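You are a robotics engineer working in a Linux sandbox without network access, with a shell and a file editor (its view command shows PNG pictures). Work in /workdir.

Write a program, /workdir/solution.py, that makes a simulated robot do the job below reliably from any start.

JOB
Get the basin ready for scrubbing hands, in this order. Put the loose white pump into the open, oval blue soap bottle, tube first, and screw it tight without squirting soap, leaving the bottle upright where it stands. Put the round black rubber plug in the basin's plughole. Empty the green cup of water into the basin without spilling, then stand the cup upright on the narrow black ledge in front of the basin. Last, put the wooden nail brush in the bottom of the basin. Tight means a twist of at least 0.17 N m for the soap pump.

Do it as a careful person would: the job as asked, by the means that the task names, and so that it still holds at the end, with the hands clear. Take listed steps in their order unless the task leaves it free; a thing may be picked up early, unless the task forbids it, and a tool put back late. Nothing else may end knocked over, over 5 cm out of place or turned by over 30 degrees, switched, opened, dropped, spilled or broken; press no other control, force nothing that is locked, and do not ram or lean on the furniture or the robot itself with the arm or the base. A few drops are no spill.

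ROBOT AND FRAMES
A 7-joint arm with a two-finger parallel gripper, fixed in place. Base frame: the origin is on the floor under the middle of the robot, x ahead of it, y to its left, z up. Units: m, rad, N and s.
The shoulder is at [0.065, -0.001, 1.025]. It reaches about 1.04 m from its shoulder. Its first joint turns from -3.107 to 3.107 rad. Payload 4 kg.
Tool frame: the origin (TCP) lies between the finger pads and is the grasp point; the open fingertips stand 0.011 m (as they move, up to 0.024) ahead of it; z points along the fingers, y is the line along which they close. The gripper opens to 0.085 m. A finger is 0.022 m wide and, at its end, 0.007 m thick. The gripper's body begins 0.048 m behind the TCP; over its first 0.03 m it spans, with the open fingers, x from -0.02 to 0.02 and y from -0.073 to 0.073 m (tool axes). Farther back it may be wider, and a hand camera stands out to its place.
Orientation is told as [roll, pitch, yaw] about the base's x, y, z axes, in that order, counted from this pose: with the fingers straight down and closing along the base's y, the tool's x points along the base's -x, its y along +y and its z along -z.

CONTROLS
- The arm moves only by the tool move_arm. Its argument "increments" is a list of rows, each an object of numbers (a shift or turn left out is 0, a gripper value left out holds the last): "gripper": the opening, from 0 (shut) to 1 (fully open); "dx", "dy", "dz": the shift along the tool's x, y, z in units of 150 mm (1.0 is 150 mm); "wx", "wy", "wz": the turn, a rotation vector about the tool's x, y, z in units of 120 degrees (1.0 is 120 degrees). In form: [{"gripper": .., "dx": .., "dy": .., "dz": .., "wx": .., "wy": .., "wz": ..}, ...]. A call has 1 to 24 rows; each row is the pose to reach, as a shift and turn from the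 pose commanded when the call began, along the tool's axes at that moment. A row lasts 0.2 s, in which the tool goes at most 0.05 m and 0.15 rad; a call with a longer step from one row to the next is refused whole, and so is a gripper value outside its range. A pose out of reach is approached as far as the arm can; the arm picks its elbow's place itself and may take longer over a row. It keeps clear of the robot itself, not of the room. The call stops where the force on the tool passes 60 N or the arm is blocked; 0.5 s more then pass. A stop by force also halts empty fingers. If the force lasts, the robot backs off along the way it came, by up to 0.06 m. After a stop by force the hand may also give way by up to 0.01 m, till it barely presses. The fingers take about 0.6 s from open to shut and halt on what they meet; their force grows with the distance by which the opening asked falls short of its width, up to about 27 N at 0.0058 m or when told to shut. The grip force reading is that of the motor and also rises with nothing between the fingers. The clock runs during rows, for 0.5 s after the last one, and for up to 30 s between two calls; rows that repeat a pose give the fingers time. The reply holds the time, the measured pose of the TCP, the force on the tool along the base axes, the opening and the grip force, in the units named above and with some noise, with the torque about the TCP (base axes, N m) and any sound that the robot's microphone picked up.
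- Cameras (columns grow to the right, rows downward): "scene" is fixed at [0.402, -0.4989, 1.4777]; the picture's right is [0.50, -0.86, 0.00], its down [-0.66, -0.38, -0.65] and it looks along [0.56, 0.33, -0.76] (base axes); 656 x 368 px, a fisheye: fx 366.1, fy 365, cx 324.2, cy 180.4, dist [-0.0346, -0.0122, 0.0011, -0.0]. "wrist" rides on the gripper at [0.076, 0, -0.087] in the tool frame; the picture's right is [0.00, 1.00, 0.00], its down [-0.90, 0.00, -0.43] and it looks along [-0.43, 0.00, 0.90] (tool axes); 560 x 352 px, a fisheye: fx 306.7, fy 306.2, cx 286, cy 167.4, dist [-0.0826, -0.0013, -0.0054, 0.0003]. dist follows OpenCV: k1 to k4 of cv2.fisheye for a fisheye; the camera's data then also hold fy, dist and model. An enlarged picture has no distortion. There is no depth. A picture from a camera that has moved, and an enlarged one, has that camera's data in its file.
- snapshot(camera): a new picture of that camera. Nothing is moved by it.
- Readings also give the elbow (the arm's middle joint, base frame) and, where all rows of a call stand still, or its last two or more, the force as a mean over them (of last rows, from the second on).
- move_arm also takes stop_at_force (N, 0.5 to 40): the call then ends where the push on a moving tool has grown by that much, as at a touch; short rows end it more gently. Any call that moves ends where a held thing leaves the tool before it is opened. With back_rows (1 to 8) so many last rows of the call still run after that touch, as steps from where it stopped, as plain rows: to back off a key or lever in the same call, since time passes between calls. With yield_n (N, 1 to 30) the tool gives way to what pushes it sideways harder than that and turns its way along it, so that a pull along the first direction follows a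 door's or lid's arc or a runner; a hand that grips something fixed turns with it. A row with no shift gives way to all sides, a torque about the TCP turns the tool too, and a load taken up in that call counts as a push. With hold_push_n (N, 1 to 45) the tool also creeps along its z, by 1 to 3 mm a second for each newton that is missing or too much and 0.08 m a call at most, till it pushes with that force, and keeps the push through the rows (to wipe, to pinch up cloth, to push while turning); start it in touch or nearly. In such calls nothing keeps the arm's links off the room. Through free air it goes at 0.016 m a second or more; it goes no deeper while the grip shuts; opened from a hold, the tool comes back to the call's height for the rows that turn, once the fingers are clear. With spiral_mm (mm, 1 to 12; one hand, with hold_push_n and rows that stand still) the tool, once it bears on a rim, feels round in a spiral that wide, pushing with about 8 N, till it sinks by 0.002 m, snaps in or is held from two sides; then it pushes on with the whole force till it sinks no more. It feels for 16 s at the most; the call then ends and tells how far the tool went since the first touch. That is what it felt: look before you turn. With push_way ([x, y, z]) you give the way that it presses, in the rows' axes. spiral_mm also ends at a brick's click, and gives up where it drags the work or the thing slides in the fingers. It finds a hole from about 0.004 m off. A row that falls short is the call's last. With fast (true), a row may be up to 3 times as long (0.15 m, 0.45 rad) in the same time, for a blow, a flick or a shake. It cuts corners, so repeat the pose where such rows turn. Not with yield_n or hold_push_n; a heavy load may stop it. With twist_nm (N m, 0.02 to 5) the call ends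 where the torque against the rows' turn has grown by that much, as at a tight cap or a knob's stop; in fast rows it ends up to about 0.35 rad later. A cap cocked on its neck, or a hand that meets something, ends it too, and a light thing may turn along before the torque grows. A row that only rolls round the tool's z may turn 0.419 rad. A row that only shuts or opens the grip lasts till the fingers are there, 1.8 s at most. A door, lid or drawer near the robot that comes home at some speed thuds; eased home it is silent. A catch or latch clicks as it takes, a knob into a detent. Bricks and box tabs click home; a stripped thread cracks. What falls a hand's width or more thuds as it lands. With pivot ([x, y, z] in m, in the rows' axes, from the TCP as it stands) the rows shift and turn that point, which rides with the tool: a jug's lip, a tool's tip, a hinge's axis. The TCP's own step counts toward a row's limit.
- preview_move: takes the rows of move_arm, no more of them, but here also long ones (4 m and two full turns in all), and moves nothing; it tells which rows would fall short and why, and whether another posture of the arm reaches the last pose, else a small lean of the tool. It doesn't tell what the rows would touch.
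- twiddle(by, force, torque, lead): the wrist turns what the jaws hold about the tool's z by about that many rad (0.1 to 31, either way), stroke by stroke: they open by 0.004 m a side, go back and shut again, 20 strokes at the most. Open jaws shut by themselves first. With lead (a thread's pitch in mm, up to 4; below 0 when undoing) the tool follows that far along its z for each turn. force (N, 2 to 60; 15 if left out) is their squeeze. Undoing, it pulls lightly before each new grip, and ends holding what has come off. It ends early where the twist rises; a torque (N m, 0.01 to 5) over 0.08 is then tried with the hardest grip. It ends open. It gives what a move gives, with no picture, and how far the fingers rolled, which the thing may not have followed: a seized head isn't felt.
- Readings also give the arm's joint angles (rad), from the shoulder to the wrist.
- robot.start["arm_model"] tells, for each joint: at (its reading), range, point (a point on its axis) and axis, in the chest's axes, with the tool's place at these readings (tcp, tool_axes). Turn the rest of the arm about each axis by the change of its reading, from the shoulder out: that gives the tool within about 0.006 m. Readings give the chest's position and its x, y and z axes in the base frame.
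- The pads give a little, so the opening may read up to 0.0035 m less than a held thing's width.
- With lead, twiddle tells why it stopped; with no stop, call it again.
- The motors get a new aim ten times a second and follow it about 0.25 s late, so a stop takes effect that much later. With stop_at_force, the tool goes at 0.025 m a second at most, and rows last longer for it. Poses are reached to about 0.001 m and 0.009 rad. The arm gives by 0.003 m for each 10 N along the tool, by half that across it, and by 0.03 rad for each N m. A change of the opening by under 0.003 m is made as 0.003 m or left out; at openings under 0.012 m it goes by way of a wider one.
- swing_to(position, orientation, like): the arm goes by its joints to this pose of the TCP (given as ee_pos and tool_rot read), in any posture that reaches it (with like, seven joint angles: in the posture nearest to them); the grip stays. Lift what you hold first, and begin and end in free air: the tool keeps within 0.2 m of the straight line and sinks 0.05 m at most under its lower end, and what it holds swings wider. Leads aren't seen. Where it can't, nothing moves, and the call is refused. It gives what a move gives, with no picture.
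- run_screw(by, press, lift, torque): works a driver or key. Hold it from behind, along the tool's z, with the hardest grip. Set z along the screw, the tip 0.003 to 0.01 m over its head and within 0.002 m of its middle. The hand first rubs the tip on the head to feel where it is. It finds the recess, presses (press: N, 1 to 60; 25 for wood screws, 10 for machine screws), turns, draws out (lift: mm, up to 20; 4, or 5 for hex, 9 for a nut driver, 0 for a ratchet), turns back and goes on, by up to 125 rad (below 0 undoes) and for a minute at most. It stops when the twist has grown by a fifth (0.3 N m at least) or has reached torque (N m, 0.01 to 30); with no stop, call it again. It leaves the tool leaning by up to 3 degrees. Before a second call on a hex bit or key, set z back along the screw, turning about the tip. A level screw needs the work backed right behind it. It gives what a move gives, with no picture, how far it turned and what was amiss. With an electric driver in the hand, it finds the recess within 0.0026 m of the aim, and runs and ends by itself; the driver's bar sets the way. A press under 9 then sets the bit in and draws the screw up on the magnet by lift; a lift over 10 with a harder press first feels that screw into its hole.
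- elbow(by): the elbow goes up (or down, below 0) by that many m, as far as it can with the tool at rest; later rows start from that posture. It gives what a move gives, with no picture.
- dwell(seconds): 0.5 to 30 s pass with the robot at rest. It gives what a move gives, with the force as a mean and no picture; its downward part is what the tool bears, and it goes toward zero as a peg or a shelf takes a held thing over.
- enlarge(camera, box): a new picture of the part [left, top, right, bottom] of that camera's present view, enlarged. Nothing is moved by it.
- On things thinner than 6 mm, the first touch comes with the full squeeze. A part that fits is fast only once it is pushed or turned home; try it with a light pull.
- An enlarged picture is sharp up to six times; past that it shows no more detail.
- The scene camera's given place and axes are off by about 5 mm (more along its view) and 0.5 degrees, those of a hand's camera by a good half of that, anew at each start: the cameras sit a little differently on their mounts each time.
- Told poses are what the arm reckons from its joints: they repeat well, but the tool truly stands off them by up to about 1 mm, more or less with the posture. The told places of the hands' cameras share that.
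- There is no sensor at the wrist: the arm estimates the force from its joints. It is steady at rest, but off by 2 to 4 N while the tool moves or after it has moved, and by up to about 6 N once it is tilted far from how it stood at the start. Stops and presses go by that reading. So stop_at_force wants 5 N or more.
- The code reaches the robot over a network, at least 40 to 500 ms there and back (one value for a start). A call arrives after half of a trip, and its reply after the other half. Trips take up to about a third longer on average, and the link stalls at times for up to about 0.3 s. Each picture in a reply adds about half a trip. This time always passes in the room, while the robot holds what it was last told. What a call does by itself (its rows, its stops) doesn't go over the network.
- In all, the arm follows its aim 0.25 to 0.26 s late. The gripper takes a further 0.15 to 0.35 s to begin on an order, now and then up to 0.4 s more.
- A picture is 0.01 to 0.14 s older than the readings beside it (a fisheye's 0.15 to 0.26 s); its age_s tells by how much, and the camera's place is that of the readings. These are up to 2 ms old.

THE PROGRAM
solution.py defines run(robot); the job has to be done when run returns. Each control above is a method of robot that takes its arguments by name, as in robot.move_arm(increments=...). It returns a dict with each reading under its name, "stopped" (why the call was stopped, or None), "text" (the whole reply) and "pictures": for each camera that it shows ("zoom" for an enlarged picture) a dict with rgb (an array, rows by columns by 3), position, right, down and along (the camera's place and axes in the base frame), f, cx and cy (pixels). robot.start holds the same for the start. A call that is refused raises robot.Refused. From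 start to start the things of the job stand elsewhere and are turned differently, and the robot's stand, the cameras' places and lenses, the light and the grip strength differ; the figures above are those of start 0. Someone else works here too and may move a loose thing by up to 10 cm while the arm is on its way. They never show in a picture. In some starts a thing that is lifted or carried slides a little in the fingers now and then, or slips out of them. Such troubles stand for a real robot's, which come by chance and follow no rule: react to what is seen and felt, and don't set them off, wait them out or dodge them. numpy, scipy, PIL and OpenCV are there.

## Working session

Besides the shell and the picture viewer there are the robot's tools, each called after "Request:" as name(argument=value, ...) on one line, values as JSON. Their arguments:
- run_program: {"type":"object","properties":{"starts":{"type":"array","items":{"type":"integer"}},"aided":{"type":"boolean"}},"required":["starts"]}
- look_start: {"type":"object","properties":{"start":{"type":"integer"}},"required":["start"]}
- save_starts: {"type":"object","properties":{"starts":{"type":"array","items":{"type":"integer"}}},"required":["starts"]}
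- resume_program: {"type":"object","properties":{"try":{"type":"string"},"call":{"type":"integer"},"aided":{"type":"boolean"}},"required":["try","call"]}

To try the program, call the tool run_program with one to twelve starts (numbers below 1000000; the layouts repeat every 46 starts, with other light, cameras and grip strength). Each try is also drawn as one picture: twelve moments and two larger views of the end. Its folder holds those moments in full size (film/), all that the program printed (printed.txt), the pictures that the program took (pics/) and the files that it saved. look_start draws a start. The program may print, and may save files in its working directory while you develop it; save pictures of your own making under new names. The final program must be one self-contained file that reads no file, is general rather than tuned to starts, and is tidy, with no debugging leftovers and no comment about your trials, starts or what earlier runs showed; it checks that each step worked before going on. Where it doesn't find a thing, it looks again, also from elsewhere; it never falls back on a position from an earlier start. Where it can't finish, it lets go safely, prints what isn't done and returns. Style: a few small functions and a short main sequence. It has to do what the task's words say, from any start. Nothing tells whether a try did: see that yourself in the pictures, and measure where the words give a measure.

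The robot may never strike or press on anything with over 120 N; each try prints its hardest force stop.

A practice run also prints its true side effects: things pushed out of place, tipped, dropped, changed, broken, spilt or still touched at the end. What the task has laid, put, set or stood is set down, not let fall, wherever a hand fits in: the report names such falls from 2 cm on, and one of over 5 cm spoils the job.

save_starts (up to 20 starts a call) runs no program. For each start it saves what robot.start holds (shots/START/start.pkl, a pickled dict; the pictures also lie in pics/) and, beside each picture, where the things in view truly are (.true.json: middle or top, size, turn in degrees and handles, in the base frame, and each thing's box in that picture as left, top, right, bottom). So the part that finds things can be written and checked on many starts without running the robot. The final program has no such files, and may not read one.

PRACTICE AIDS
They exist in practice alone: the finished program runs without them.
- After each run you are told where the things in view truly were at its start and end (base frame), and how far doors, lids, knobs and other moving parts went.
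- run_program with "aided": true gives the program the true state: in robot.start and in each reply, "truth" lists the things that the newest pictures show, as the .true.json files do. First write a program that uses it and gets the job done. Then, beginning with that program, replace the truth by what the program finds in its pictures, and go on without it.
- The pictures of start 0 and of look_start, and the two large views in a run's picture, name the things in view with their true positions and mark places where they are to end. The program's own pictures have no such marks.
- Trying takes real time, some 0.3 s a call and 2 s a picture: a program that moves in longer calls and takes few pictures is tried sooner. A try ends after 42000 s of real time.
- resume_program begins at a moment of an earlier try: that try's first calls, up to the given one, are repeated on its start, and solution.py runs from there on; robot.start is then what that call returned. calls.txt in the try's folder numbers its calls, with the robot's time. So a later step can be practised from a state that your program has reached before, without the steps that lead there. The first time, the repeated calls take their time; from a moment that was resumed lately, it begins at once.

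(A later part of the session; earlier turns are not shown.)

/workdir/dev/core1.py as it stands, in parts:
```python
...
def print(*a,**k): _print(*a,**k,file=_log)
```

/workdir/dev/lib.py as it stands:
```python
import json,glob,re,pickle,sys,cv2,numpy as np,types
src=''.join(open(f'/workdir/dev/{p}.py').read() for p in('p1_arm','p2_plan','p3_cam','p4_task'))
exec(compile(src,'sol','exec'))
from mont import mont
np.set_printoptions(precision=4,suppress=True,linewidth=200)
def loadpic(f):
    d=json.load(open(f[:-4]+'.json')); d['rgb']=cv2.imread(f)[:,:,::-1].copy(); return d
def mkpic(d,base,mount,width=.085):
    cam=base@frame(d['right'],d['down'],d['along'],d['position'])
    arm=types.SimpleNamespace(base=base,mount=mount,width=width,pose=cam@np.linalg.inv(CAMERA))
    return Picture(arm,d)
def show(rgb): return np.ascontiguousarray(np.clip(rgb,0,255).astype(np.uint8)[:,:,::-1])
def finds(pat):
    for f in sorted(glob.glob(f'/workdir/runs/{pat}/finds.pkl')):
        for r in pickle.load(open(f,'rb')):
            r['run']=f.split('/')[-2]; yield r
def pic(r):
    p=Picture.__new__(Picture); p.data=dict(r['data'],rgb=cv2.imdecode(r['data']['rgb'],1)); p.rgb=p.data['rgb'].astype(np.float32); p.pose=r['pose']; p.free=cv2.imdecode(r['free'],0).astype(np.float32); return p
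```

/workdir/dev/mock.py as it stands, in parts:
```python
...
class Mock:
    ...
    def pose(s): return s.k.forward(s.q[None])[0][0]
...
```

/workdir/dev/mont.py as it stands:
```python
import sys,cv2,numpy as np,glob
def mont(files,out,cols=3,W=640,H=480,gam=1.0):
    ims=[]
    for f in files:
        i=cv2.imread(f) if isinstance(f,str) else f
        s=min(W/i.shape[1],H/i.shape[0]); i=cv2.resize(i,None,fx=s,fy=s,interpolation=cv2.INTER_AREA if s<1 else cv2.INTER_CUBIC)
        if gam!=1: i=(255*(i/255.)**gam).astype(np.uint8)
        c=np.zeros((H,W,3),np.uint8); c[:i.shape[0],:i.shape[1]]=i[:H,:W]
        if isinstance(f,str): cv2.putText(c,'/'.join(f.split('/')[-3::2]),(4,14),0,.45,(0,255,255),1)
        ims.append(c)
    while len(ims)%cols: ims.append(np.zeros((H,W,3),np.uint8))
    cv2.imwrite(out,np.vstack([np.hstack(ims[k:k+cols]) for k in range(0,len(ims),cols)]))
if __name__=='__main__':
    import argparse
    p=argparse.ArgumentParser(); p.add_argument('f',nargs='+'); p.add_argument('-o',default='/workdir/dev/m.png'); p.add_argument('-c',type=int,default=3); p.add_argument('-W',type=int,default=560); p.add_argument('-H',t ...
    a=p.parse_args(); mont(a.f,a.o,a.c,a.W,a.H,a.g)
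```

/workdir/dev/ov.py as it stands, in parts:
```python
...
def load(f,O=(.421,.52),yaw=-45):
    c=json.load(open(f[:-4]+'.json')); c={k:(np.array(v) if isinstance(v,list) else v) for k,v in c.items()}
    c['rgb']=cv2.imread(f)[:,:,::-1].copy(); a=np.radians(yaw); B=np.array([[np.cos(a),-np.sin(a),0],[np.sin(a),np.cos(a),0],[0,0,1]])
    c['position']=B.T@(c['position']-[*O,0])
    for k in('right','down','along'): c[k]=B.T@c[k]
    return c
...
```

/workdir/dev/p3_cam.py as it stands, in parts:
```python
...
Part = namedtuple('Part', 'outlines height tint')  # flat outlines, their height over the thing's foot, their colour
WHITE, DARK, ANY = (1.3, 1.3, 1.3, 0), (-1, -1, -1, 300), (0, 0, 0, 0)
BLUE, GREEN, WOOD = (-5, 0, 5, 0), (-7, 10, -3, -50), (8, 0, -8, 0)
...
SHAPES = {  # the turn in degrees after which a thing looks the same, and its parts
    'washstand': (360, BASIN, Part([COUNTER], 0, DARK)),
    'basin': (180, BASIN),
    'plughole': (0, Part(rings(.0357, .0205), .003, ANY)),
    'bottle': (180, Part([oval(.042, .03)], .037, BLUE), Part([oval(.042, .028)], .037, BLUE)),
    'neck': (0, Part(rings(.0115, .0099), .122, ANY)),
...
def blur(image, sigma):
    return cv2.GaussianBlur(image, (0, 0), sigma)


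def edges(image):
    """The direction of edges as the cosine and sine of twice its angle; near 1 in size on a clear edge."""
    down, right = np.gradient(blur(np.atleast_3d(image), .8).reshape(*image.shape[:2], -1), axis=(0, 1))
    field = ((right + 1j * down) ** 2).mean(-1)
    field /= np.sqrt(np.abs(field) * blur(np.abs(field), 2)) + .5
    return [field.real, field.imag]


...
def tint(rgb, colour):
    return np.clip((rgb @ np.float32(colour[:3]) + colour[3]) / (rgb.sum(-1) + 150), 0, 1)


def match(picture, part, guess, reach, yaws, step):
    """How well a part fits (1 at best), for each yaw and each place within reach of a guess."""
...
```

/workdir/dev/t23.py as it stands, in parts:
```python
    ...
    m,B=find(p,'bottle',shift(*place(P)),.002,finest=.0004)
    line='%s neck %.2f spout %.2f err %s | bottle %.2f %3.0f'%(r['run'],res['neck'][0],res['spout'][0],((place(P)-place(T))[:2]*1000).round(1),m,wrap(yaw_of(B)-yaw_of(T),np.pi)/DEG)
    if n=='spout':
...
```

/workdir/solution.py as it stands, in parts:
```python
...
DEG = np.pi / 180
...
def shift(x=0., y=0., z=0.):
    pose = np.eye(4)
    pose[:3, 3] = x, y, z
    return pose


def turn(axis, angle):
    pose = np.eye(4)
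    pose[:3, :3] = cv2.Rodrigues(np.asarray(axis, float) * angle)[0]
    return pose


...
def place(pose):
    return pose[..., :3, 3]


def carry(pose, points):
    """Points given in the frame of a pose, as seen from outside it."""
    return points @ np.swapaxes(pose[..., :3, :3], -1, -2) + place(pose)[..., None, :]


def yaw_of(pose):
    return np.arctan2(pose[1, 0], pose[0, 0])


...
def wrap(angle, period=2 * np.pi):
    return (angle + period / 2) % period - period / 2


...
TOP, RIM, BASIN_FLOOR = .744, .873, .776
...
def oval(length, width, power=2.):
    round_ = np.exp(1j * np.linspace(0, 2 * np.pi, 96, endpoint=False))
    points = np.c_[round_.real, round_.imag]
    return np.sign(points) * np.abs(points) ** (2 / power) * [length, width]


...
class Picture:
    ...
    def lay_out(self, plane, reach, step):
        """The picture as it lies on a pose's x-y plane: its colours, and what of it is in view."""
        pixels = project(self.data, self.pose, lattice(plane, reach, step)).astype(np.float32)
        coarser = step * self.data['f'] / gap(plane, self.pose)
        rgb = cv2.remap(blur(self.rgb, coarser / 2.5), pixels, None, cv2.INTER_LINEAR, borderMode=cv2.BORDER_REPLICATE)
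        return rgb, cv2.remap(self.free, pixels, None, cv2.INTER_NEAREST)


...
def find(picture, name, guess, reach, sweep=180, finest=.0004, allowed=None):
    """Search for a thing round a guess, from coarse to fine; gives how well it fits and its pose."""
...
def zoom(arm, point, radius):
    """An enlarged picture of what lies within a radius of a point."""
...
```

Request:
run_program(starts=[1030,1031,1032,1033,1034,1035,1036,1037,1038,1039,1040,1041])

```text
start 1030: the program ran to its end; ended at 904 s after 423 calls; force stops 0; side effects: none; picture: runs/085_start1030/film.png
truly, at the start (base frame, m): blue soap bottle middle [0.254, 0.405, 0.805], turned -51.0 degrees; rubber basin plug middle [0.421, 0.336, 0.763], turned -178.0 degrees; plughole top [0.419, 0.585, 0.772], turned -45.0 degrees; plastic cup middle [0.586, 0.154, 0.794], turned -85.0 degrees; white basin middle [0.421, 0.591, 0.808], turned -45.0 degrees; basin ledge top [0.249, 0.419, 0.744], turned -45.0 degrees; nail brush middle [0.084, 0.583, 0.761], turned -112.0 degrees; basin top [0.421, 0.591, 0.78], turned -45.0 degrees; spare pump head middle [0.688, -0.021, 0.895], slid to -0.0 (shut 0.0, open 0.011)
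truly, at the end (base frame, m): blue soap bottle middle [0.241, 0.419, 0.805], turned -52.0 degrees; rubber basin plug middle [0.419, 0.585, 0.791], turned -79.0 degrees; plughole top [0.419, 0.585, 0.772], turned -45.0 degrees; plastic cup middle [0.364, 0.301, 0.794], turned 91.0 degrees; white basin middle [0.421, 0.591, 0.808], turned -45.0 degrees; nail brush middle [0.349, 0.62, 0.799], turned -110.0 degrees; basin top [0.421, 0.591, 0.78], turned -45.0 degrees; soap pump head middle [0.238, 0.411, 0.895], slid to -0.0 (shut 0.0, open 0.011); soap pump middle [0.241, 0.419, 0.813], turned -20.0 degrees
truly, parts that move: spare pump head slides from 0 (shut) to 11 (open) mm: -0 at the start, -0 to -0 on the way, -0 at the end; tap knob turns from 0 (shut) to 90 (open) degrees: 0 at the start, 0 to 0 on the way, 0 at the end; soap pump head slides from 0 (shut) to 11 (open) mm: -0 at the start, -0 to 0.8 on the way, -0 at the end
insert_pump: the collar does not go over the neck

start 1031: the program ran to its end; ended at 624 s after 310 calls; force stops 0; side effects: none; picture: runs/085_start1031/film.png
truly, at the start (base frame, m): blue soap bottle middle [0.325, 0.405, 0.805], turned -51.0 degrees; rubber basin plug middle [0.421, 0.282, 0.763], turned -137.0 degrees; plughole top [0.49, 0.585, 0.772], turned -45.0 degrees; plastic cup middle [0.612, 0.156, 0.794], turned 29.0 degrees; white basin middle [0.492, 0.591, 0.808], turned -45.0 degrees; basin ledge top [0.32, 0.419, 0.744], turned -45.0 degrees; nail brush middle [0.205, 0.477, 0.761], turned 149.0 degrees; basin top [0.492, 0.591, 0.78], turned -45.0 degrees
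truly, at the end (base frame, m): blue soap bottle middle [0.33, 0.407, 0.805], turned -42.0 degrees; rubber basin plug middle [0.49, 0.585, 0.791], turned 90.0 degrees; plughole top [0.49, 0.585, 0.772], turned -45.0 degrees; plastic cup middle [0.462, 0.277, 0.794], turned 58.0 degrees; white basin middle [0.492, 0.591, 0.808], turned -45.0 degrees; basin ledge top [0.32, 0.419, 0.744], turned -45.0 degrees; nail brush middle [0.445, 0.602, 0.797], turned 103.0 degrees; basin top [0.492, 0.591, 0.78], turned -45.0 degrees; soap pump head middle [0.327, 0.416, 0.895], slid to -0.0 (shut 0.0, open 0.011); soap pump middle [0.33, 0.407, 0.813], turned -163.0 degrees; tap knob middle [0.568, 0.661, 1.034], turned to 0.0 degrees (shut 0.0, open 90.0)
truly, parts that move: tap knob turns from 0 (shut) to 90 (open) degrees: 0 at the start, 0 to 0 on the way, 0 at the end; soap pump head slides from 0 (shut) to 11 (open) mm: -0 at the start, -0 to 0.7 on the way, -0 at the end; spare pump head slides from 0 (shut) to 11 (open) mm: -0 at the start, -0 to -0 on the way, -0 at the end

start 1032: the program ran to its end; ended at 752 s after 388 calls; force stops 0; side effects: none; picture: runs/085_start1032/film.png
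truly, at the start (base frame, m): blue soap bottle middle [0.335, -0.254, 0.805], turned -141.0 degrees; rubber basin plug middle [0.179, -0.385, 0.763], turned -29.0 degrees; plughole top [0.514, -0.419, 0.772], turned -135.0 degrees; plastic cup middle [0.063, -0.395, 0.794], turned -149.0 degrees; white basin middle [0.521, -0.421, 0.808], turned -135.0 degrees; nail brush middle [0.501, -0.119, 0.761], turned -57.0 degrees; basin top [0.521, -0.421, 0.78], turned -135.0 degrees; spare pump head middle [-0.092, -0.688, 0.895], slid to -0.0 (shut 0.0, open 0.011); soap pump head middle [0.243, -0.328, 0.755], slid to -0.0 (shut 0.0, open 0.011); spare pump middle [-0.085, -0.693, 0.813], turned -127.0 degrees; soap pump middle [0.32, -0.299, 0.758], turned -64.0 degrees
truly, at the end (base frame, m): blue soap bottle middle [0.346, -0.246, 0.805], turned -141.0 degrees; rubber basin plug middle [0.514, -0.419, 0.791], turned -7.0 degrees; plughole top [0.514, -0.419, 0.772], turned -135.0 degrees; plastic cup middle [0.206, -0.387, 0.794], turned -132.0 degrees; white basin middle [0.521, -0.421, 0.808], turned -135.0 degrees; nail brush middle [0.522, -0.356, 0.799], turned 174.0 degrees; basin top [0.521, -0.421, 0.78], turned -135.0 degrees; soap pump head middle [0.338, -0.243, 0.895], slid to -0.0 (shut 0.0, open 0.011); soap pump middle [0.346, -0.246, 0.813], turned -110.0 degrees; tap knob middle [0.591, -0.497, 1.034], turned to 0.0 degrees (shut 0.0, open 90.0)
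truly, parts that move: spare pump head slides from 0 (shut) to 11 (open) mm: -0 at the start, -0 to -0 on the way, -0 at the end; soap pump head slides from 0 (shut) to 11 (open) mm: -0 at the start, -0 to 0.8 on the way, -0 at the end; tap knob turns from 0 (shut) to 90 (open) degrees: 0 at the start, 0 to 0 on the way, 0 at the end
put_plug: the plug does not sit straight in the plughole

start 1033: the program ran to its end; ended at 983 s after 506 calls; force stops 0; side effects: none; picture: runs/085_start1033/film.png
truly, at the start (base frame, m): blue soap bottle middle [0.289, 0.37, 0.805], turned -51.0 degrees; rubber basin plug middle [0.41, 0.232, 0.763], turned -138.0 degrees; plughole top [0.454, 0.55, 0.772], turned -45.0 degrees; plastic cup middle [0.486, 0.004, 0.794], turned 104.0 degrees; white basin middle [0.457, 0.556, 0.808], turned -45.0 degrees; basin ledge top [0.284, 0.383, 0.744], turned -45.0 degrees; nail brush middle [0.177, 0.529, 0.761], turned -73.0 degrees; basin top [0.457, 0.556, 0.78], turned -45.0 degrees; soap pump head middle [0.364, 0.278, 0.755], slid to -0.0 (shut 0.0, open 0.011); soap pump middle [0.335, 0.356, 0.758], turned 26.0 degrees; tap knob middle [0.532, 0.626, 1.034], turned to 0.0 degrees (shut 0.0, open 90.0)
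truly, at the end (base frame, m): blue soap bottle middle [0.279, 0.369, 0.805], turned -48.0 degrees; rubber basin plug middle [0.454, 0.55, 0.791], turned 101.0 degrees; plughole top [0.454, 0.55, 0.772], turned -45.0 degrees; plastic cup middle [0.423, 0.24, 0.794], turned -35.0 degrees; white basin middle [0.457, 0.556, 0.808], turned -45.0 degrees; basin ledge top [0.284, 0.383, 0.744], turned -45.0 degrees; nail brush middle [0.486, 0.488, 0.799], turned 24.0 degrees; basin top [0.457, 0.556, 0.78], turned -45.0 degrees; soap pump head middle [0.276, 0.361, 0.895], slid to -0.0 (shut 0.0, open 0.011); soap pump middle [0.279, 0.369, 0.813], turned -18.0 degrees; tap knob middle [0.532, 0.626, 1.034], turned to 0.0 degrees (shut 0.0, open 90.0)
truly, parts that move: soap pump head slides from 0 (shut) to 11 (open) mm: -0 at the start, -0 to 0.7 on the way, -0 at the end; tap knob turns from 0 (shut) to 90 (open) degrees: 0 at the start, 0 to 0 on the way, 0 at the end; spare pump head slides from 0 (shut) to 11 (open) mm: -0 at the start, -0 to -0 on the way, -0 at the end
put_brush: what was gripped is not lifted
put_brush: what was gripped is not lifted

start 1034: the program ran to its end; ended at 603 s after 295 calls; force stops 0; side effects: none; picture: runs/085_start1034/film.png
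truly, at the start (base frame, m): blue soap bottle middle [0.324, 0.335, 0.805], turned -51.0 degrees; rubber basin plug middle [0.42, 0.204, 0.763], turned 173.0 degrees; plughole top [0.49, 0.514, 0.772], turned -45.0 degrees; plastic cup middle [0.698, 0.031, 0.794], turned -36.0 degrees; white basin middle [0.492, 0.521, 0.808], turned -45.0 degrees; basin ledge top [0.319, 0.348, 0.744], turned -45.0 degrees; nail brush middle [0.17, 0.476, 0.761], turned 85.0 degrees; basin top [0.492, 0.521, 0.78], turned -45.0 degrees
truly, at the end (base frame, m): blue soap bottle middle [0.326, 0.345, 0.805], turned -54.0 degrees; rubber basin plug middle [0.49, 0.514, 0.791], turned 101.0 degrees; plughole top [0.49, 0.514, 0.772], turned -45.0 degrees; plastic cup middle [0.46, 0.207, 0.794], turned 110.0 degrees; white basin middle [0.492, 0.521, 0.808], turned -45.0 degrees; nail brush middle [0.443, 0.528, 0.798], turned 100.0 degrees; basin top [0.492, 0.521, 0.78], turned -45.0 degrees; soap pump head middle [0.323, 0.337, 0.895], slid to -0.0 (shut 0.0, open 0.011); soap pump middle [0.326, 0.345, 0.813], turned -24.0 degrees; tap knob middle [0.568, 0.591, 1.034], turned to 0.0 degrees (shut 0.0, open 90.0)
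truly, parts that move: tap knob turns from 0 (shut) to 90 (open) degrees: 0 at the start, 0 to 0 on the way, 0 at the end; soap pump head slides from 0 (shut) to 11 (open) mm: -0 at the start, -0 to 0.6 on the way, -0 at the end; spare pump head slides from 0 (shut) to 11 (open) mm: -0 at the start, -0 to -0 on the way, -0 at the end; lotion pump head slides from 0 (shut) to 11 (open) mm: -0 at the start, -0 to -0 on the way, -0 at the end

start 1035: the program ran to its end; ended at 589 s after 293 calls; force stops 0; side effects: none; picture: runs/085_start1035/film.png
truly, at the start (base frame, m): blue soap bottle middle [0.254, 0.405, 0.805], turned -51.0 degrees; rubber basin plug middle [0.378, 0.275, 0.763], turned -169.0 degrees; plughole top [0.419, 0.585, 0.772], turned -45.0 degrees; plastic cup middle [0.361, 0.118, 0.794], turned 133.0 degrees; white basin middle [0.421, 0.591, 0.808], turned -45.0 degrees; nail brush middle [0.115, 0.573, 0.761], turned 157.0 degrees; basin top [0.421, 0.591, 0.78], turned -45.0 degrees; soap pump middle [0.3, 0.391, 0.758], turned 26.0 degrees; soap pump head middle [0.328, 0.314, 0.755], slid to -0.0 (shut 0.0, open 0.011)
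truly, at the end (base frame, m): blue soap bottle middle [0.256, 0.413, 0.805], turned -50.0 degrees; rubber basin plug middle [0.419, 0.585, 0.791], turned 101.0 degrees; plughole top [0.419, 0.585, 0.772], turned -45.0 degrees; plastic cup middle [0.37, 0.29, 0.794], turned -48.0 degrees; white basin middle [0.421, 0.591, 0.808], turned -45.0 degrees; basin ledge top [0.249, 0.419, 0.744], turned -45.0 degrees; nail brush middle [0.363, 0.616, 0.798], turned 70.0 degrees; basin top [0.421, 0.591, 0.78], turned -45.0 degrees; soap pump head middle [0.253, 0.405, 0.895], slid to -0.0 (shut 0.0, open 0.011); soap pump middle [0.256, 0.413, 0.813], turned -20.0 degrees; tap knob middle [0.497, 0.661, 1.034], turned to 0.0 degrees (shut 0.0, open 90.0)
truly, parts that move: soap pump head slides from 0 (shut) to 11 (open) mm: -0 at the start, -0 to 0.7 on the way, -0 at the end; tap knob turns from 0 (shut) to 90 (open) degrees: 0 at the start, 0 to 0 on the way, 0 at the end; spare pump head slides from 0 (shut) to 11 (open) mm: -0 at the start, -0 to -0 on the way, -0 at the end

start 1036: the program ran to its end; ended at 618 s after 323 calls; force stops 0; side effects: none; picture: runs/085_start1036/film.png
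truly, at the start (base frame, m): blue soap bottle middle [0.325, 0.405, 0.805], turned -51.0 degrees; rubber basin plug middle [0.491, 0.336, 0.763], turned -148.0 degrees; plughole top [0.49, 0.585, 0.772], turned -45.0 degrees; plastic cup middle [0.705, 0.202, 0.794], turned 143.0 degrees; white basin middle [0.492, 0.591, 0.808], turned -45.0 degrees; basin ledge top [0.32, 0.419, 0.744], turned -45.0 degrees; nail brush middle [0.194, 0.503, 0.761], turned 166.0 degrees; basin top [0.492, 0.591, 0.78], turned -45.0 degrees
truly, at the end (base frame, m): blue soap bottle middle [0.334, 0.407, 0.805], turned -54.0 degrees; rubber basin plug middle [0.49, 0.585, 0.791], turned -82.0 degrees; plughole top [0.49, 0.585, 0.772], turned -45.0 degrees; plastic cup middle [0.462, 0.277, 0.794], turned 173.0 degrees; white basin middle [0.492, 0.591, 0.808], turned -45.0 degrees; nail brush middle [0.434, 0.595, 0.798], turned 103.0 degrees; basin top [0.492, 0.591, 0.78], turned -45.0 degrees; soap pump head middle [0.332, 0.415, 0.895], slid to -0.0 (shut 0.0, open 0.011); soap pump middle [0.334, 0.407, 0.813], turned -173.0 degrees; tap knob middle [0.568, 0.661, 1.034], turned to 0.0 degrees (shut 0.0, open 90.0)
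truly, parts that move: soap pump head slides from 0 (shut) to 11 (open) mm: -0 at the start, -0 to 0.8 on the way, -0 at the end; tap knob turns from 0 (shut) to 90 (open) degrees: 0 at the start, 0 to 0 on the way, 0 at the end; spare pump head slides from 0 (shut) to 11 (open) mm: -0 at the start, -0 to -0 on the way, -0 at the end; lotion pump head slides from 0 (shut) to 11 (open) mm: -0 at the start, -0 to -0 on the way, -0 at the end

start 1037: the program ran to its end; ended at 580 s after 295 calls; force stops 0; side effects: none; picture: runs/085_start1037/film.png
truly, at the start (base frame, m): blue soap bottle middle [0.254, 0.405, 0.805], turned -51.0 degrees; rubber basin plug middle [0.409, 0.212, 0.763], turned 25.0 degrees; plughole top [0.419, 0.585, 0.772], turned -45.0 degrees; plastic cup middle [0.566, 0.083, 0.794], turned 161.0 degrees; white basin middle [0.421, 0.591, 0.808], turned -45.0 degrees; basin ledge top [0.249, 0.419, 0.744], turned -45.0 degrees; nail brush middle [0.207, 0.477, 0.761], turned -146.0 degrees; basin top [0.421, 0.591, 0.78], turned -45.0 degrees; soap pump middle [0.299, 0.391, 0.758], turned 26.0 degrees
truly, at the end (base frame, m): blue soap bottle middle [0.237, 0.413, 0.805], turned -48.0 degrees; rubber basin plug middle [0.419, 0.585, 0.791], turned -68.0 degrees; plughole top [0.419, 0.585, 0.772], turned -45.0 degrees; plastic cup middle [0.363, 0.299, 0.794], turned -4.0 degrees; white basin middle [0.421, 0.591, 0.808], turned -45.0 degrees; basin ledge top [0.249, 0.419, 0.744], turned -45.0 degrees; nail brush middle [0.378, 0.632, 0.797], turned -167.0 degrees; basin top [0.421, 0.591, 0.78], turned -45.0 degrees; soap pump head middle [0.234, 0.405, 0.895], slid to -0.0 (shut 0.0, open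 0.011); soap pump middle [0.237, 0.413, 0.813], turned -20.0 degrees; tap knob middle [0.497, 0.661, 1.034], turned to 0.0 degrees (shut 0.0, open 90.0)
truly, parts that move: soap pump head slides from 0 (shut) to 11 (open) mm: -0 at the start, -0 to 0.7 on the way, -0 at the end; tap knob turns from 0 (shut) to 90 (open) degrees: 0 at the start, 0 to 0 on the way, 0 at the end; spare pump head slides from 0 (shut) to 11 (open) mm: -0 at the start, -0 to -0 on the way, -0 at the end; top vanity unit drawer slides from 0 (shut) to 415 (open) mm: 0 at the start, 0 to 0 on the way, 0 at the end

start 1038: the program ran to its end; ended at 686 s after 348 calls; force stops 0; side effects: none; picture: runs/085_start1038/film.png
truly, at the start (base frame, m): blue soap bottle middle [0.289, 0.37, 0.805], turned -51.0 degrees; rubber basin plug middle [0.424, 0.284, 0.763], turned 81.0 degrees; plughole top [0.454, 0.55, 0.772], turned -45.0 degrees; plastic cup middle [0.37, 0.038, 0.794], turned 80.0 degrees; white basin middle [0.457, 0.556, 0.808], turned -45.0 degrees; basin ledge top [0.284, 0.383, 0.744], turned -45.0 degrees; nail brush middle [0.227, 0.47, 0.761], turned 49.0 degrees; basin top [0.457, 0.556, 0.78], turned -45.0 degrees
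truly, at the end (base frame, m): blue soap bottle middle [0.291, 0.376, 0.805], turned -48.0 degrees; rubber basin plug middle [0.454, 0.55, 0.791], turned 100.0 degrees; plughole top [0.454, 0.55, 0.772], turned -45.0 degrees; plastic cup middle [0.383, 0.285, 0.794], turned -84.0 degrees; white basin middle [0.457, 0.556, 0.808], turned -45.0 degrees; basin ledge top [0.284, 0.383, 0.744], turned -45.0 degrees; nail brush middle [0.481, 0.493, 0.798], turned 18.0 degrees; basin top [0.457, 0.556, 0.78], turned -45.0 degrees; soap pump head middle [0.284, 0.371, 0.895], slid to -0.0 (shut 0.0, open 0.011); soap pump middle [0.291, 0.376, 0.813], turned -55.0 degrees; tap knob middle [0.532, 0.626, 1.034], turned to 0.0 degrees (shut 0.0, open 90.0)
truly, parts that move: tap knob turns from 0 (shut) to 90 (open) degrees: 0 at the start, 0 to 0 on the way, 0 at the end; soap pump head slides from 0 (shut) to 11 (open) mm: -0 at the start, -0 to 0.7 on the way, -0 at the end; spare pump head slides from 0 (shut) to 11 (open) mm: -0 at the start, -0 to -0 on the way, -0 at the end
put_plug: the plug does not sit straight in the plughole

start 1039: the program ran to its end; ended at 528 s after 268 calls; force stops 0; side effects: none; picture: runs/085_start1039/film.png
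truly, at the start (base frame, m): blue soap bottle middle [0.324, 0.405, 0.805], turned -51.0 degrees; rubber basin plug middle [0.455, 0.234, 0.763], turned -11.0 degrees; plughole top [0.49, 0.585, 0.772], turned -45.0 degrees; plastic cup middle [0.537, -0.041, 0.794], turned 161.0 degrees; white basin middle [0.492, 0.591, 0.808], turned -45.0 degrees; nail brush middle [0.248, 0.487, 0.761], turned 142.0 degrees; basin top [0.492, 0.591, 0.78], turned -45.0 degrees
truly, at the end (base frame, m): blue soap bottle middle [0.32, 0.408, 0.805], turned -54.0 degrees; rubber basin plug middle [0.49, 0.585, 0.791], turned -90.0 degrees; plughole top [0.49, 0.585, 0.772], turned -45.0 degrees; plastic cup middle [0.462, 0.277, 0.794], turned -169.0 degrees; white basin middle [0.492, 0.591, 0.808], turned -45.0 degrees; nail brush middle [0.508, 0.545, 0.797], turned 171.0 degrees; basin top [0.492, 0.591, 0.78], turned -45.0 degrees; soap pump head middle [0.319, 0.417, 0.895], slid to -0.0 (shut 0.0, open 0.011); soap pump middle [0.32, 0.408, 0.813], turned -173.0 degrees; tap knob middle [0.568, 0.661, 1.034], turned to 0.0 degrees (shut 0.0, open 90.0)
truly, parts that move: tap knob turns from 0 (shut) to 90 (open) degrees: 0 at the start, 0 to 0 on the way, 0 at the end; soap pump head slides from 0 (shut) to 11 (open) mm: -0 at the start, -0 to 0.6 on the way, -0 at the end; spare pump head slides from 0 (shut) to 11 (open) mm: -0 at the start, -0 to -0 on the way, -0 at the end

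start 1040: the program ran to its end; ended at 559 s after 285 calls; force stops 0; side effects: none; picture: runs/085_start1040/film.png
truly, at the start (base frame, m): blue soap bottle middle [0.254, 0.334, 0.805], turned -51.0 degrees; rubber basin plug middle [0.366, 0.197, 0.763], turned -16.0 degrees; plughole top [0.419, 0.514, 0.772], turned -45.0 degrees; plastic cup middle [0.561, 0.126, 0.794], turned 15.0 degrees; white basin middle [0.421, 0.52, 0.808], turned -45.0 degrees; basin ledge top [0.249, 0.348, 0.744], turned -45.0 degrees; nail brush middle [0.17, 0.432, 0.761], turned 107.0 degrees; basin top [0.421, 0.52, 0.78], turned -45.0 degrees; soap pump head middle [0.328, 0.243, 0.755], slid to -0.0 (shut 0.0, open 0.011)
truly, at the end (base frame, m): blue soap bottle middle [0.246, 0.329, 0.805], turned 103.0 degrees; rubber basin plug middle [0.419, 0.514, 0.791], turned -180.0 degrees; plughole top [0.419, 0.514, 0.772], turned -45.0 degrees; plastic cup middle [0.389, 0.205, 0.794], turned 76.0 degrees; white basin middle [0.421, 0.52, 0.808], turned -45.0 degrees; nail brush middle [0.365, 0.55, 0.798], turned 69.0 degrees; basin top [0.421, 0.52, 0.78], turned -45.0 degrees; soap pump head middle [0.252, 0.335, 0.895], slid to -0.0 (shut 0.0, open 0.011); soap pump middle [0.246, 0.329, 0.813], turned 133.0 degrees; tap knob middle [0.497, 0.59, 1.034], turned to 0.0 degrees (shut 0.0, open 90.0)
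truly, parts that move: soap pump head slides from 0 (shut) to 11 (open) mm: -0 at the start, -0 to 0.6 on the way, -0 at the end; tap knob turns from 0 (shut) to 90 (open) degrees: 0 at the start, 0 to 0 on the way, 0 at the end; spare pump head slides from 0 (shut) to 11 (open) mm: -0 at the start, -0 to -0 on the way, -0 at the end
tighten_pump: the pump has come loose again

start 1041: the program ran to its end; ended at 605 s after 283 calls; force stops 0; side effects: none; picture: runs/085_start1041/film.png
truly, at the start (base frame, m): blue soap bottle middle [0.324, 0.405, 0.805], turned -51.0 degrees; rubber basin plug middle [0.499, 0.289, 0.763], turned 141.0 degrees; plughole top [0.49, 0.585, 0.772], turned -45.0 degrees; plastic cup middle [0.736, 0.144, 0.794], turned -141.0 degrees; white basin middle [0.492, 0.591, 0.808], turned -45.0 degrees; basin ledge top [0.319, 0.419, 0.744], turned -45.0 degrees; nail brush middle [0.195, 0.591, 0.761], turned 51.0 degrees; basin top [0.492, 0.591, 0.78], turned -45.0 degrees; soap pump head middle [0.399, 0.314, 0.755], slid to -0.0 (shut 0.0, open 0.011)
truly, at the end (base frame, m): blue soap bottle middle [0.332, 0.417, 0.805], turned -50.0 degrees; rubber basin plug middle [0.49, 0.585, 0.791], turned 101.0 degrees; plughole top [0.49, 0.585, 0.772], turned -45.0 degrees; plastic cup middle [0.461, 0.276, 0.794], turned -76.0 degrees; white basin middle [0.492, 0.591, 0.808], turned -45.0 degrees; basin ledge top [0.319, 0.419, 0.744], turned -45.0 degrees; nail brush middle [0.449, 0.641, 0.798], turned 24.0 degrees; basin top [0.492, 0.591, 0.78], turned -45.0 degrees; soap pump head middle [0.33, 0.425, 0.895], slid to -0.0 (shut 0.0, open 0.011); soap pump middle [0.332, 0.417, 0.813],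 turned -169.0 degrees; tap knob middle [0.568, 0.661, 1.034], turned to 0.0 degrees (shut 0.0, open 90.0)
truly, parts that move: soap pump head slides from 0 (shut) to 11 (open) mm: -0 at the start, -0 to 0.7 on the way, -0 at the end; tap knob turns from 0 (shut) to 90 (open) degrees: 0 at the start, 0 to 0 on the way, 0 at the end; spare pump head slides from 0 (shut) to 11 (open) mm: -0 at the start, -0 to -0 on the way, -0 at the end; lotion pump head slides from 0 (shut) to 11 (open) mm: -0 at the start, -0 to -0 on the way, -0 at the end
```

```bash
cd /workdir/dev && cp ../solution.py final_085.py && python3 - <<'E'
from lib import *
base=np.linalg.inv(shift(.421,.52)@turn(Z,-45*DEG)); ims=[]
for f in sorted(glob.glob('/workdir/runs/085_start1040/pics/*zoom.png')):
    d=loadpic(f); p=mkpic(d,base,np.eye(4)); c=place(p.pose)
    if np.hypot(c[0]-.013,c[1]+.25)>.04 or p.pose[2,2]>-.9 or c[2]<1.0: continue
    m,P=find(p,'spout',shift(c[0],c[1],TOP),.03,finest=.0002); mb,B=find(p,'bottle',P,0)
    print(f[-12:-9],c,'spout %.2f'%m,place(P)[:2],'%.0f'%(yaw_of(P)/DEG),'bottle %.2f %.0f'%(mb,yaw_of(B)/DEG),'rel %.0f'%(wrap(yaw_of(P)-yaw_of(B),np.pi)/DEG))
    rgb,_=p.lay_out(shift(*place(P))@shift(z=.05),(120,120),.0005); im=show(rgb[::-1]*1.3)
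    pts=carry(B,np.c_[oval(.042,.03),np.full(96,.037)]); px=(pts[:,:2]-place(P)[:2])/.0005*[1,-1]+120
    cv2.polylines(im,[px.astype(np.int32)],True,(0,255,0),1); cv2.putText(im,f[-12:-9],(5,20),0,.6,(0,255,255),1); ims.append(im)
while len(ims)%6: ims.append(ims[0]*0)
cv2.imwrite('o.png',np.vstack([np.hstack(ims[i:i+6]) for i in range(0,len(ims),6)]))
E
```

```text
031 [ 0.0023 -0.2526  1.0768] spout 0.27 [ 0.0124 -0.246 ] 3 bottle 0.39 -10 rel 14
070 [ 0.0135 -0.2504  1.1147] spout 0.72 [ 0.0139 -0.2528] 114 bottle 0.33 176 rel -62
095 [ 0.0132 -0.2498  1.114 ] spout 0.71 [ 0.0134 -0.2546] -15 bottle 0.36 -5 rel -11
111 [ 0.012  -0.2517  1.1144] spout 0.72 [ 0.0152 -0.256 ] 115 bottle 0.30 100 rel 15
117 [ 0.0119 -0.2516  1.1134] spout 0.72 [ 0.0149 -0.2561] 114 bottle 0.31 104 rel 10
138 [ 0.0139 -0.256   1.114 ] spout 0.73 [ 0.0145 -0.258 ] -15 bottle 0.35 -81 rel 66
157 [ 0.0124 -0.2556  1.1145] spout 0.70 [ 0.0137 -0.259 ] -145 bottle 0.36 -79 rel -66
176 [ 0.012  -0.2576  1.1145] spout 0.69 [ 0.013  -0.2596] 86 bottle 0.31 102 rel -17
197 [ 0.0121 -0.2577  1.1136] spout 0.65 [ 0.0125 -0.2609] -44 bottle 0.33 15 rel -58
214 [ 0.0119 -0.2585  1.1148] spout 0.70 [ 0.0133 -0.2621] 87 bottle 0.34 146 rel -58
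```

View /workdir/dev/o.png

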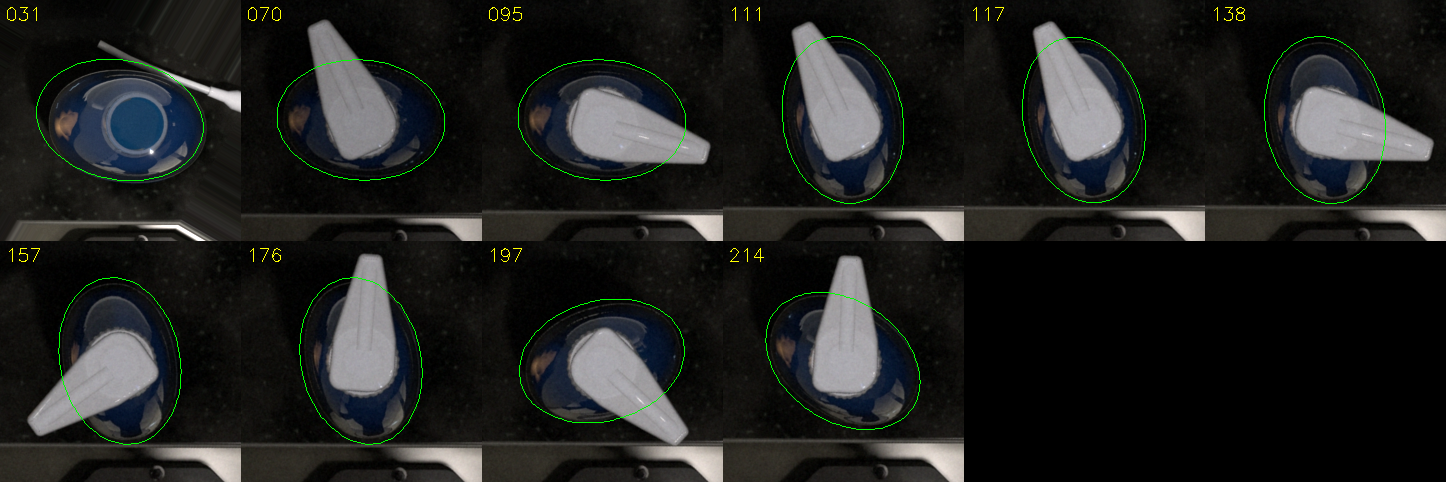

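```bash
cd /workdir/dev && cat > t74.py <<'E'
from lib import *
D=[]
for r in finds('0[5-8]*'):
    fs=r['finds']
    if len(fs)>=2 and fs[0]['name'] in('spout','neck') and fs[1]['name']=='bottle' and fs[1]['true'] is not None:
        D.append(dict(run=r['run'],r={k:r[k] for k in('data','pose','free')},P=fs[0]['found'],top=fs[0]['name'],true=yaw_of(fs[1]['true']),found=yaw_of(fs[1]['found']),mark=fs[1]['mark']))
pickle.dump(D,open('bot.pkl','wb'))
import collections
by=collections.defaultdict(list)
for d in D: by[d['run']].append((wrap(d['found']-d['true'],np.pi)/DEG,d['mark']))
print(len(D),len(by))
rows=sorted((np.min([m for _,m in v]),k,np.abs([e for e,_ in v]).max(),len(v)) for k,v in by.items())
for r in rows[:14]: print('%.2f %s %.1f %d'%r)
print('worst'); 
for r in sorted(rows,key=lambda r:-r[2])[:10]: print('%.2f %s %.1f %d'%r)
E
python3 t74.py; python3 - <<'E'
from lib import *
base=np.linalg.inv(shift(.421,.52)@turn(Z,-45*DEG))
for n in ('070','095','111'):
    d=loadpic(f'/workdir/runs/085_start1040/pics/{n}_zoom.png'); p=mkpic(d,base,np.eye(4)); c=place(p.pose)
    m,P=find(p,'spout',shift(c[0],c[1],TOP),.03,finest=.0002)
    for off in ((0,0,0),(0,0,.003),(0,0,-.003),(.001,0,0),(-.001,0,0),(0,.001,0),(0,-.001,0)):
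        G=shift(*place(P)+off); yaws=np.arange(-90,90,12)*DEG; step=.042/24
        mk=np.mean([match(p,part,G,np.zeros(2),yaws,step) for part in SHAPES['bottle'][1:]],axis=0).ravel()
        print(n,off,(mk*100).round().astype(int),'%.0f'%(wrap(yaw_of(find(p,'bottle',shift(*off)@P,0)[1]),np.pi)/DEG))
E
```

```text
293 49
0.19 059_start226 24.8 15
0.22 059_start229 9.0 8
0.23 078_start506 11.3 8
0.26 078_start509 4.2 9
0.26 065_start357 5.7 8
0.27 080_start1025 4.5 8
0.27 059_start227 6.3 8
0.28 080_start1024 6.5 8
0.29 078_start508 4.2 8
0.29 065_start237 2.5 8
0.29 078_start507 5.7 8
0.29 059_start231 3.7 8
0.30 078_start500 6.5 8
0.30 065_start235 4.2 8
worst
0.19 059_start226 24.8 15
0.23 078_start506 11.3 8
0.22 059_start229 9.0 8
0.30 078_start500 6.5 8
0.28 080_start1024 6.5 8
0.27 059_start227 6.3 8
0.30 078_start511 6.3 9
0.26 065_start357 5.7 8
0.29 078_start507 5.7 8
0.32 065_start238 5.7 8
070 (0, 0, 0) [10  9 13 14 18 26 27 27 21 18 12  5  4  4  7] -4
070 (0, 0, 0.003) [10 10 12 15 19 26 25 25 20 17 12  6  4  4  7] -30
070 (0, 0, -0.003) [10  9 13 14 18 27 30 28 23 18 11  4  4  5  8] -7
070 (0.001, 0, 0) [11 13 13 14 18 26 28 25 21 18 11  5  5  5  9] -10
070 (-0.001, 0, 0) [ 8  7 12 15 19 26 26 27 22 17 12  6  3  4  6] -9
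070 (0, 0.001, 0) [10 11 13 13 18 26 29 27 22 16 10  3  3  3  7] -7
070 (0, -0.001, 0) [ 9  8 12 15 19 26 26 25 21 18 14  7  5  5  8] -10
095 (0, 0, 0) [ 7  6  7 11 13 21 28 29 20 15 11  5  3  4  5] -4
095 (0, 0, 0.003) [ 7  6  7 11 14 21 25 28 19 14 11  6  2  3  5] -4
095 (0, 0, -0.003) [ 7  6  8 11 13 22 30 30 21 16 11  5  3  4  6] -3
095 (0.001, 0, 0) [ 7  7  7 11 12 21 31 29 19 14 10  5  3  5  6] -8
095 (-0.001, 0, 0) [ 7  5  7 12 15 21 24 28 21 15 12  6  3  2  5] -6
095 (0, 0.001, 0) [ 8  7  8 10 12 20 28 31 22 15 11  5  2  2  5] 0
095 (0, -0.001, 0) [ 6  6  7 12 15 23 27 27 19 15 12  6  3  5  6] -9
111 (0, 0, 0) [23 29 22 19 18 14  7  2  2  3  4  6  7 10 13] -80
111 (0, 0, 0.003) [23 28 21 19 19 14  7  2  2  3  4  6  7 10 13] -76
111 (0, 0, -0.003) [24 30 23 21 18 14  7  2  2  3  4  5  6 11 14] -82
111 (0.001, 0, 0) [26 30 21 20 17 14  7  3  2  1  3  6  7 10 14] -79
111 (-0.001, 0, 0) [20 27 23 20 19 13  7  1  2  4  4  5  7 10 14] -77
111 (0, 0.001, 0) [22 30 22 20 18 14  7  2  2  1  3  6  7 10 14] -80
111 (0, -0.001, 0) [24 28 22 19 17 13  7  2  2  4  4  6  7 10 14] -79
```

```bash
cd /workdir/dev && cat > t75.py <<'E'
from lib import *
D=pickle.load(open('bot.pkl','rb')); acc=[]; ims=[]; seen=set()
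for d in D:
    if d['top']!='spout': continue
    p=pic(d['r']); G=shift(*place(d['P']))@turn(Z,d['true'])
    rgb,free=p.lay_out(G@shift(z=.037),(110,110),.0005)
    e=edges(rgb); x,y=np.meshgrid(*[np.arange(-110,111)*.0005]*2); n=(x/.042**2+1j*y/.029**2+1e-9); n=(n/abs(n))**2
    g=np.linalg.norm(np.gradient(blur(rgb,1),axis=(0,1)),axis=(0,3))
    acc.append([e[0]*n.real+e[1]*n.imag,tint(rgb,BLUE),rgb.mean(-1),np.log(g+.5)])
    if d['run'] not in seen and len(ims)<18 and (d['mark']<.33 or len(seen)%3==0): ims.append(cv2.resize(show(255*(rgb/255)**.6),(200,200)))
    seen.add(d['run'])
A=np.median(acc,axis=0); M=np.mean(acc,axis=0); print(len(acc))
def nz(a): a=(a-a.min())/(a.max()-a.min()); return cv2.resize(cv2.applyColorMap((a*255).astype(np.uint8),cv2.COLORMAP_VIRIDIS),(300,300))
top=np.hstack([nz(M[0]),nz(M[1]),nz(np.minimum(A[2],60)),nz(M[3])])
while len(ims)%6: ims.append(ims[0]*0)
cv2.imwrite('o.png',np.vstack([top]+[np.hstack(ims[i:i+6]) for i in range(0,len(ims),6)]))
for k,nm in((0,'edge'),(1,'tint'),(3,'grad')):
    print(nm,'x',(M[k][106:115,110:].mean(0)+M[k][106:115,110::-1].mean(0))[44:100:2].round(2)/2)
    print(nm,'y',(M[k][110:,106:115].mean(1)+M[k][110::-1,106:115].mean(1))[44:100:2].round(2)/2)
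E
python3 t75.py
```

```text
238
edge x [-0.04  -0.015  0.105  0.145  0.165  0.19   0.09   0.085  0.09   0.1    0.135  0.235  0.25   0.315  0.355  0.395  0.515  0.48   0.46   0.67   0.35  -0.005  0.015  0.01   0.02   0.005 -0.025 -0.015]
edge y [ 0.365  0.445  0.47   0.53   0.51   0.32   0.455  0.69   0.555  0.045 -0.03  -0.015 -0.005  0.015  0.035  0.015  0.025  0.005 -0.02  -0.03  -0.02  -0.025 -0.04  -0.035 -0.02   0.01   0.075  0.16 ]
tint x [0.485 0.495 0.505 0.5   0.495 0.51  0.51  0.495 0.475 0.46  0.455 0.44  0.42  0.38  0.33  0.27  0.19  0.1   0.045 0.025 0.02  0.015 0.02  0.02  0.02  0.02  0.02  0.02 ]
tint y [0.36  0.3   0.24  0.175 0.155 0.15  0.115 0.09  0.05  0.02  0.02  0.02  0.02  0.02  0.02  0.02  0.02  0.02  0.02  0.02  0.02  0.02  0.02  0.02  0.02  0.02  0.02  0.025]
grad x [0.875 0.825 0.885 0.92  0.97  1.085 1.045 1.03  1.025 0.995 1.    1.085 1.085 1.13  1.11  1.11  1.205 1.155 1.17  1.415 1.07  0.61  0.635 0.645 0.64  0.595 0.55  0.52 ]
grad y [1.51  1.755 1.81  1.76  1.67  1.35  1.475 1.725 1.51  0.605 0.34  0.335 0.355 0.39  0.42  0.425 0.435 0.43  0.435 0.445 0.465 0.465 0.49  0.535 0.58  0.675 0.79  0.905]
```

View /workdir/dev/o.png

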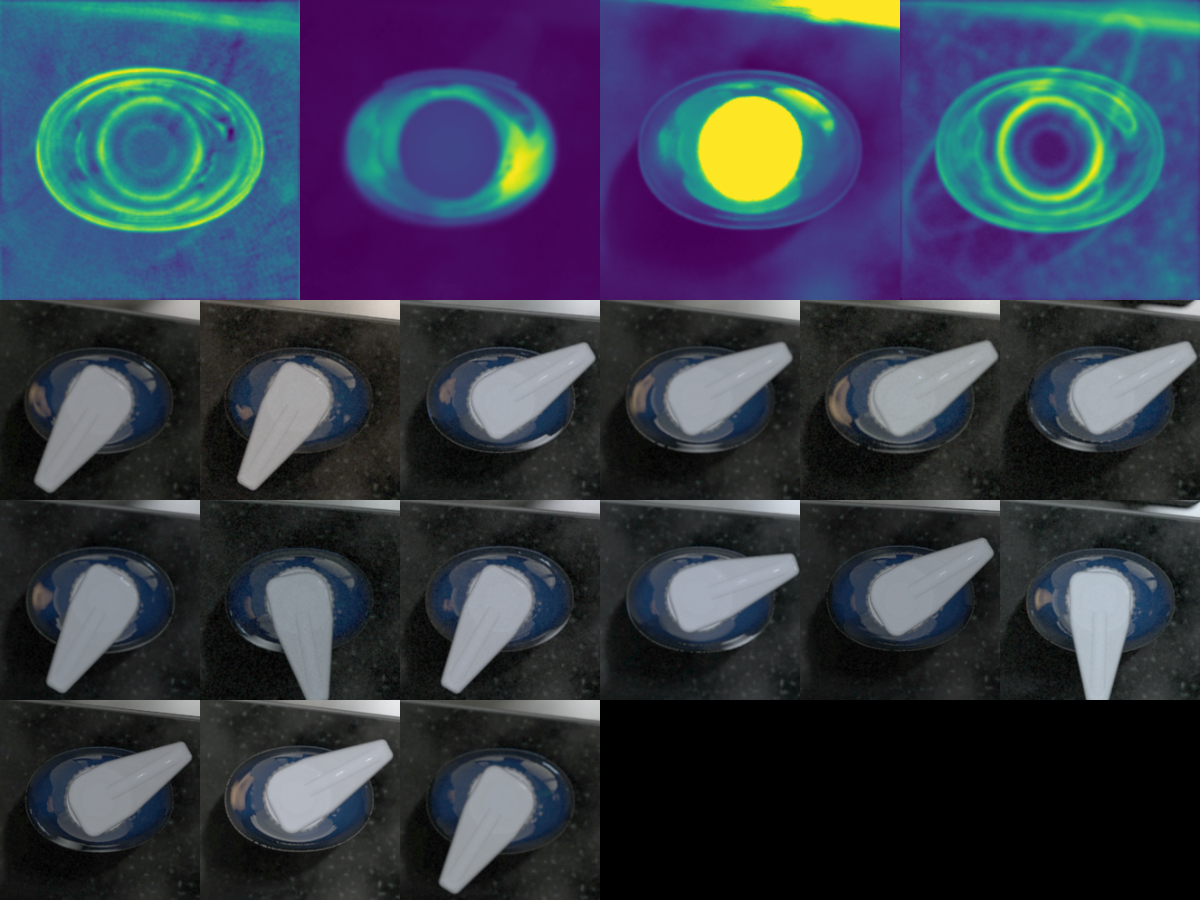

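```bash
cd /workdir/dev && cat > t76.py <<'E'
from lib import *
import time
D=pickle.load(open('bot.pkl','rb'))
base=np.linalg.inv(shift(.421,.52)@turn(Z,-45*DEG))
V={'a':([Part([oval(.041,.0293)],.037,ANY)],.0006,2),
   'b':([Part([oval(.041,.0293)],.037,ANY)],.0008,1),
   'c':([Part([oval(.041*s,.0293*s)],.037,ANY) for s in(.975,1,1.025)],.0006,1),
   'd':([Part([oval(.041,.0293)],.037,BLUE)],.0006,2),
   'e':([Part([oval(.041,.0293),oval(.038,.0258)],.037,ANY)],.0006,2),
   'f':([Part([oval(.041,.0293)],.037,ANY)],.0008,0)}
yaws=np.arange(-90,90,4)*DEG
for k in sys.argv[1]:
    parts,step,reach=V[k]; E=[]; t=time.time(); rng=np.random.default_rng(0)
    for d in D:
        p=pic(d['r']); G=shift(*rng.normal(0,[.0005,.0005,.003]))@shift(*place(d['P']))
        mk=np.mean([match(p,part,G,np.full(2,reach),yaws,step) for part in parts],axis=0).max((1,2))
        e=wrap(yaws-d['true'],np.pi)/DEG; b=mk.argmax()
        E.append((e[b],mk[abs(e)<6].max(),mk[abs(e)>15].max()))
    E=np.array(E); r=E[:,2]/E[:,1]
    print(k,'err rms %.1f max %.1f'%(np.sqrt((E[:,0]**2).mean()),abs(E[:,0]).max()),'mark min %.2f med %.2f'%(E[:,1].min(),np.median(E[:,1])),'rival/true',np.percentile(r,[50,90,99,100]).round(2),D[r.argmax()]['run'],'%.2fs'%((time.time()-t)/len(D)),flush=True)
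E
export OMP_NUM_THREADS=1; (python3 t76.py abf > a0.txt 2>&1 & python3 t76.py de > a1.txt 2>&1; wait); cat a0.txt a1.txt
```

```text
a err rms 4.2 max 12.7 mark min 0.30 med 0.75 rival/true [0.56 0.73 0.89 1.08] 065_start357 0.29s
b err rms 5.0 max 14.0 mark min 0.29 med 0.72 rival/true [0.6  0.79 0.99 1.2 ] 065_start357 0.20s
f err rms 5.5 max 20.7 mark min 0.21 med 0.65 rival/true [0.57 0.8  1.23 1.62] 065_start357 0.21s
d err rms 4.1 max 10.0 mark min 0.27 med 0.49 rival/true [0.63 0.76 0.86 0.99] 065_start357 0.30s
e err rms 4.5 max 15.3 mark min 0.36 med 0.59 rival/true [0.73 0.82 0.9  1.01] 065_start357 0.31s
```

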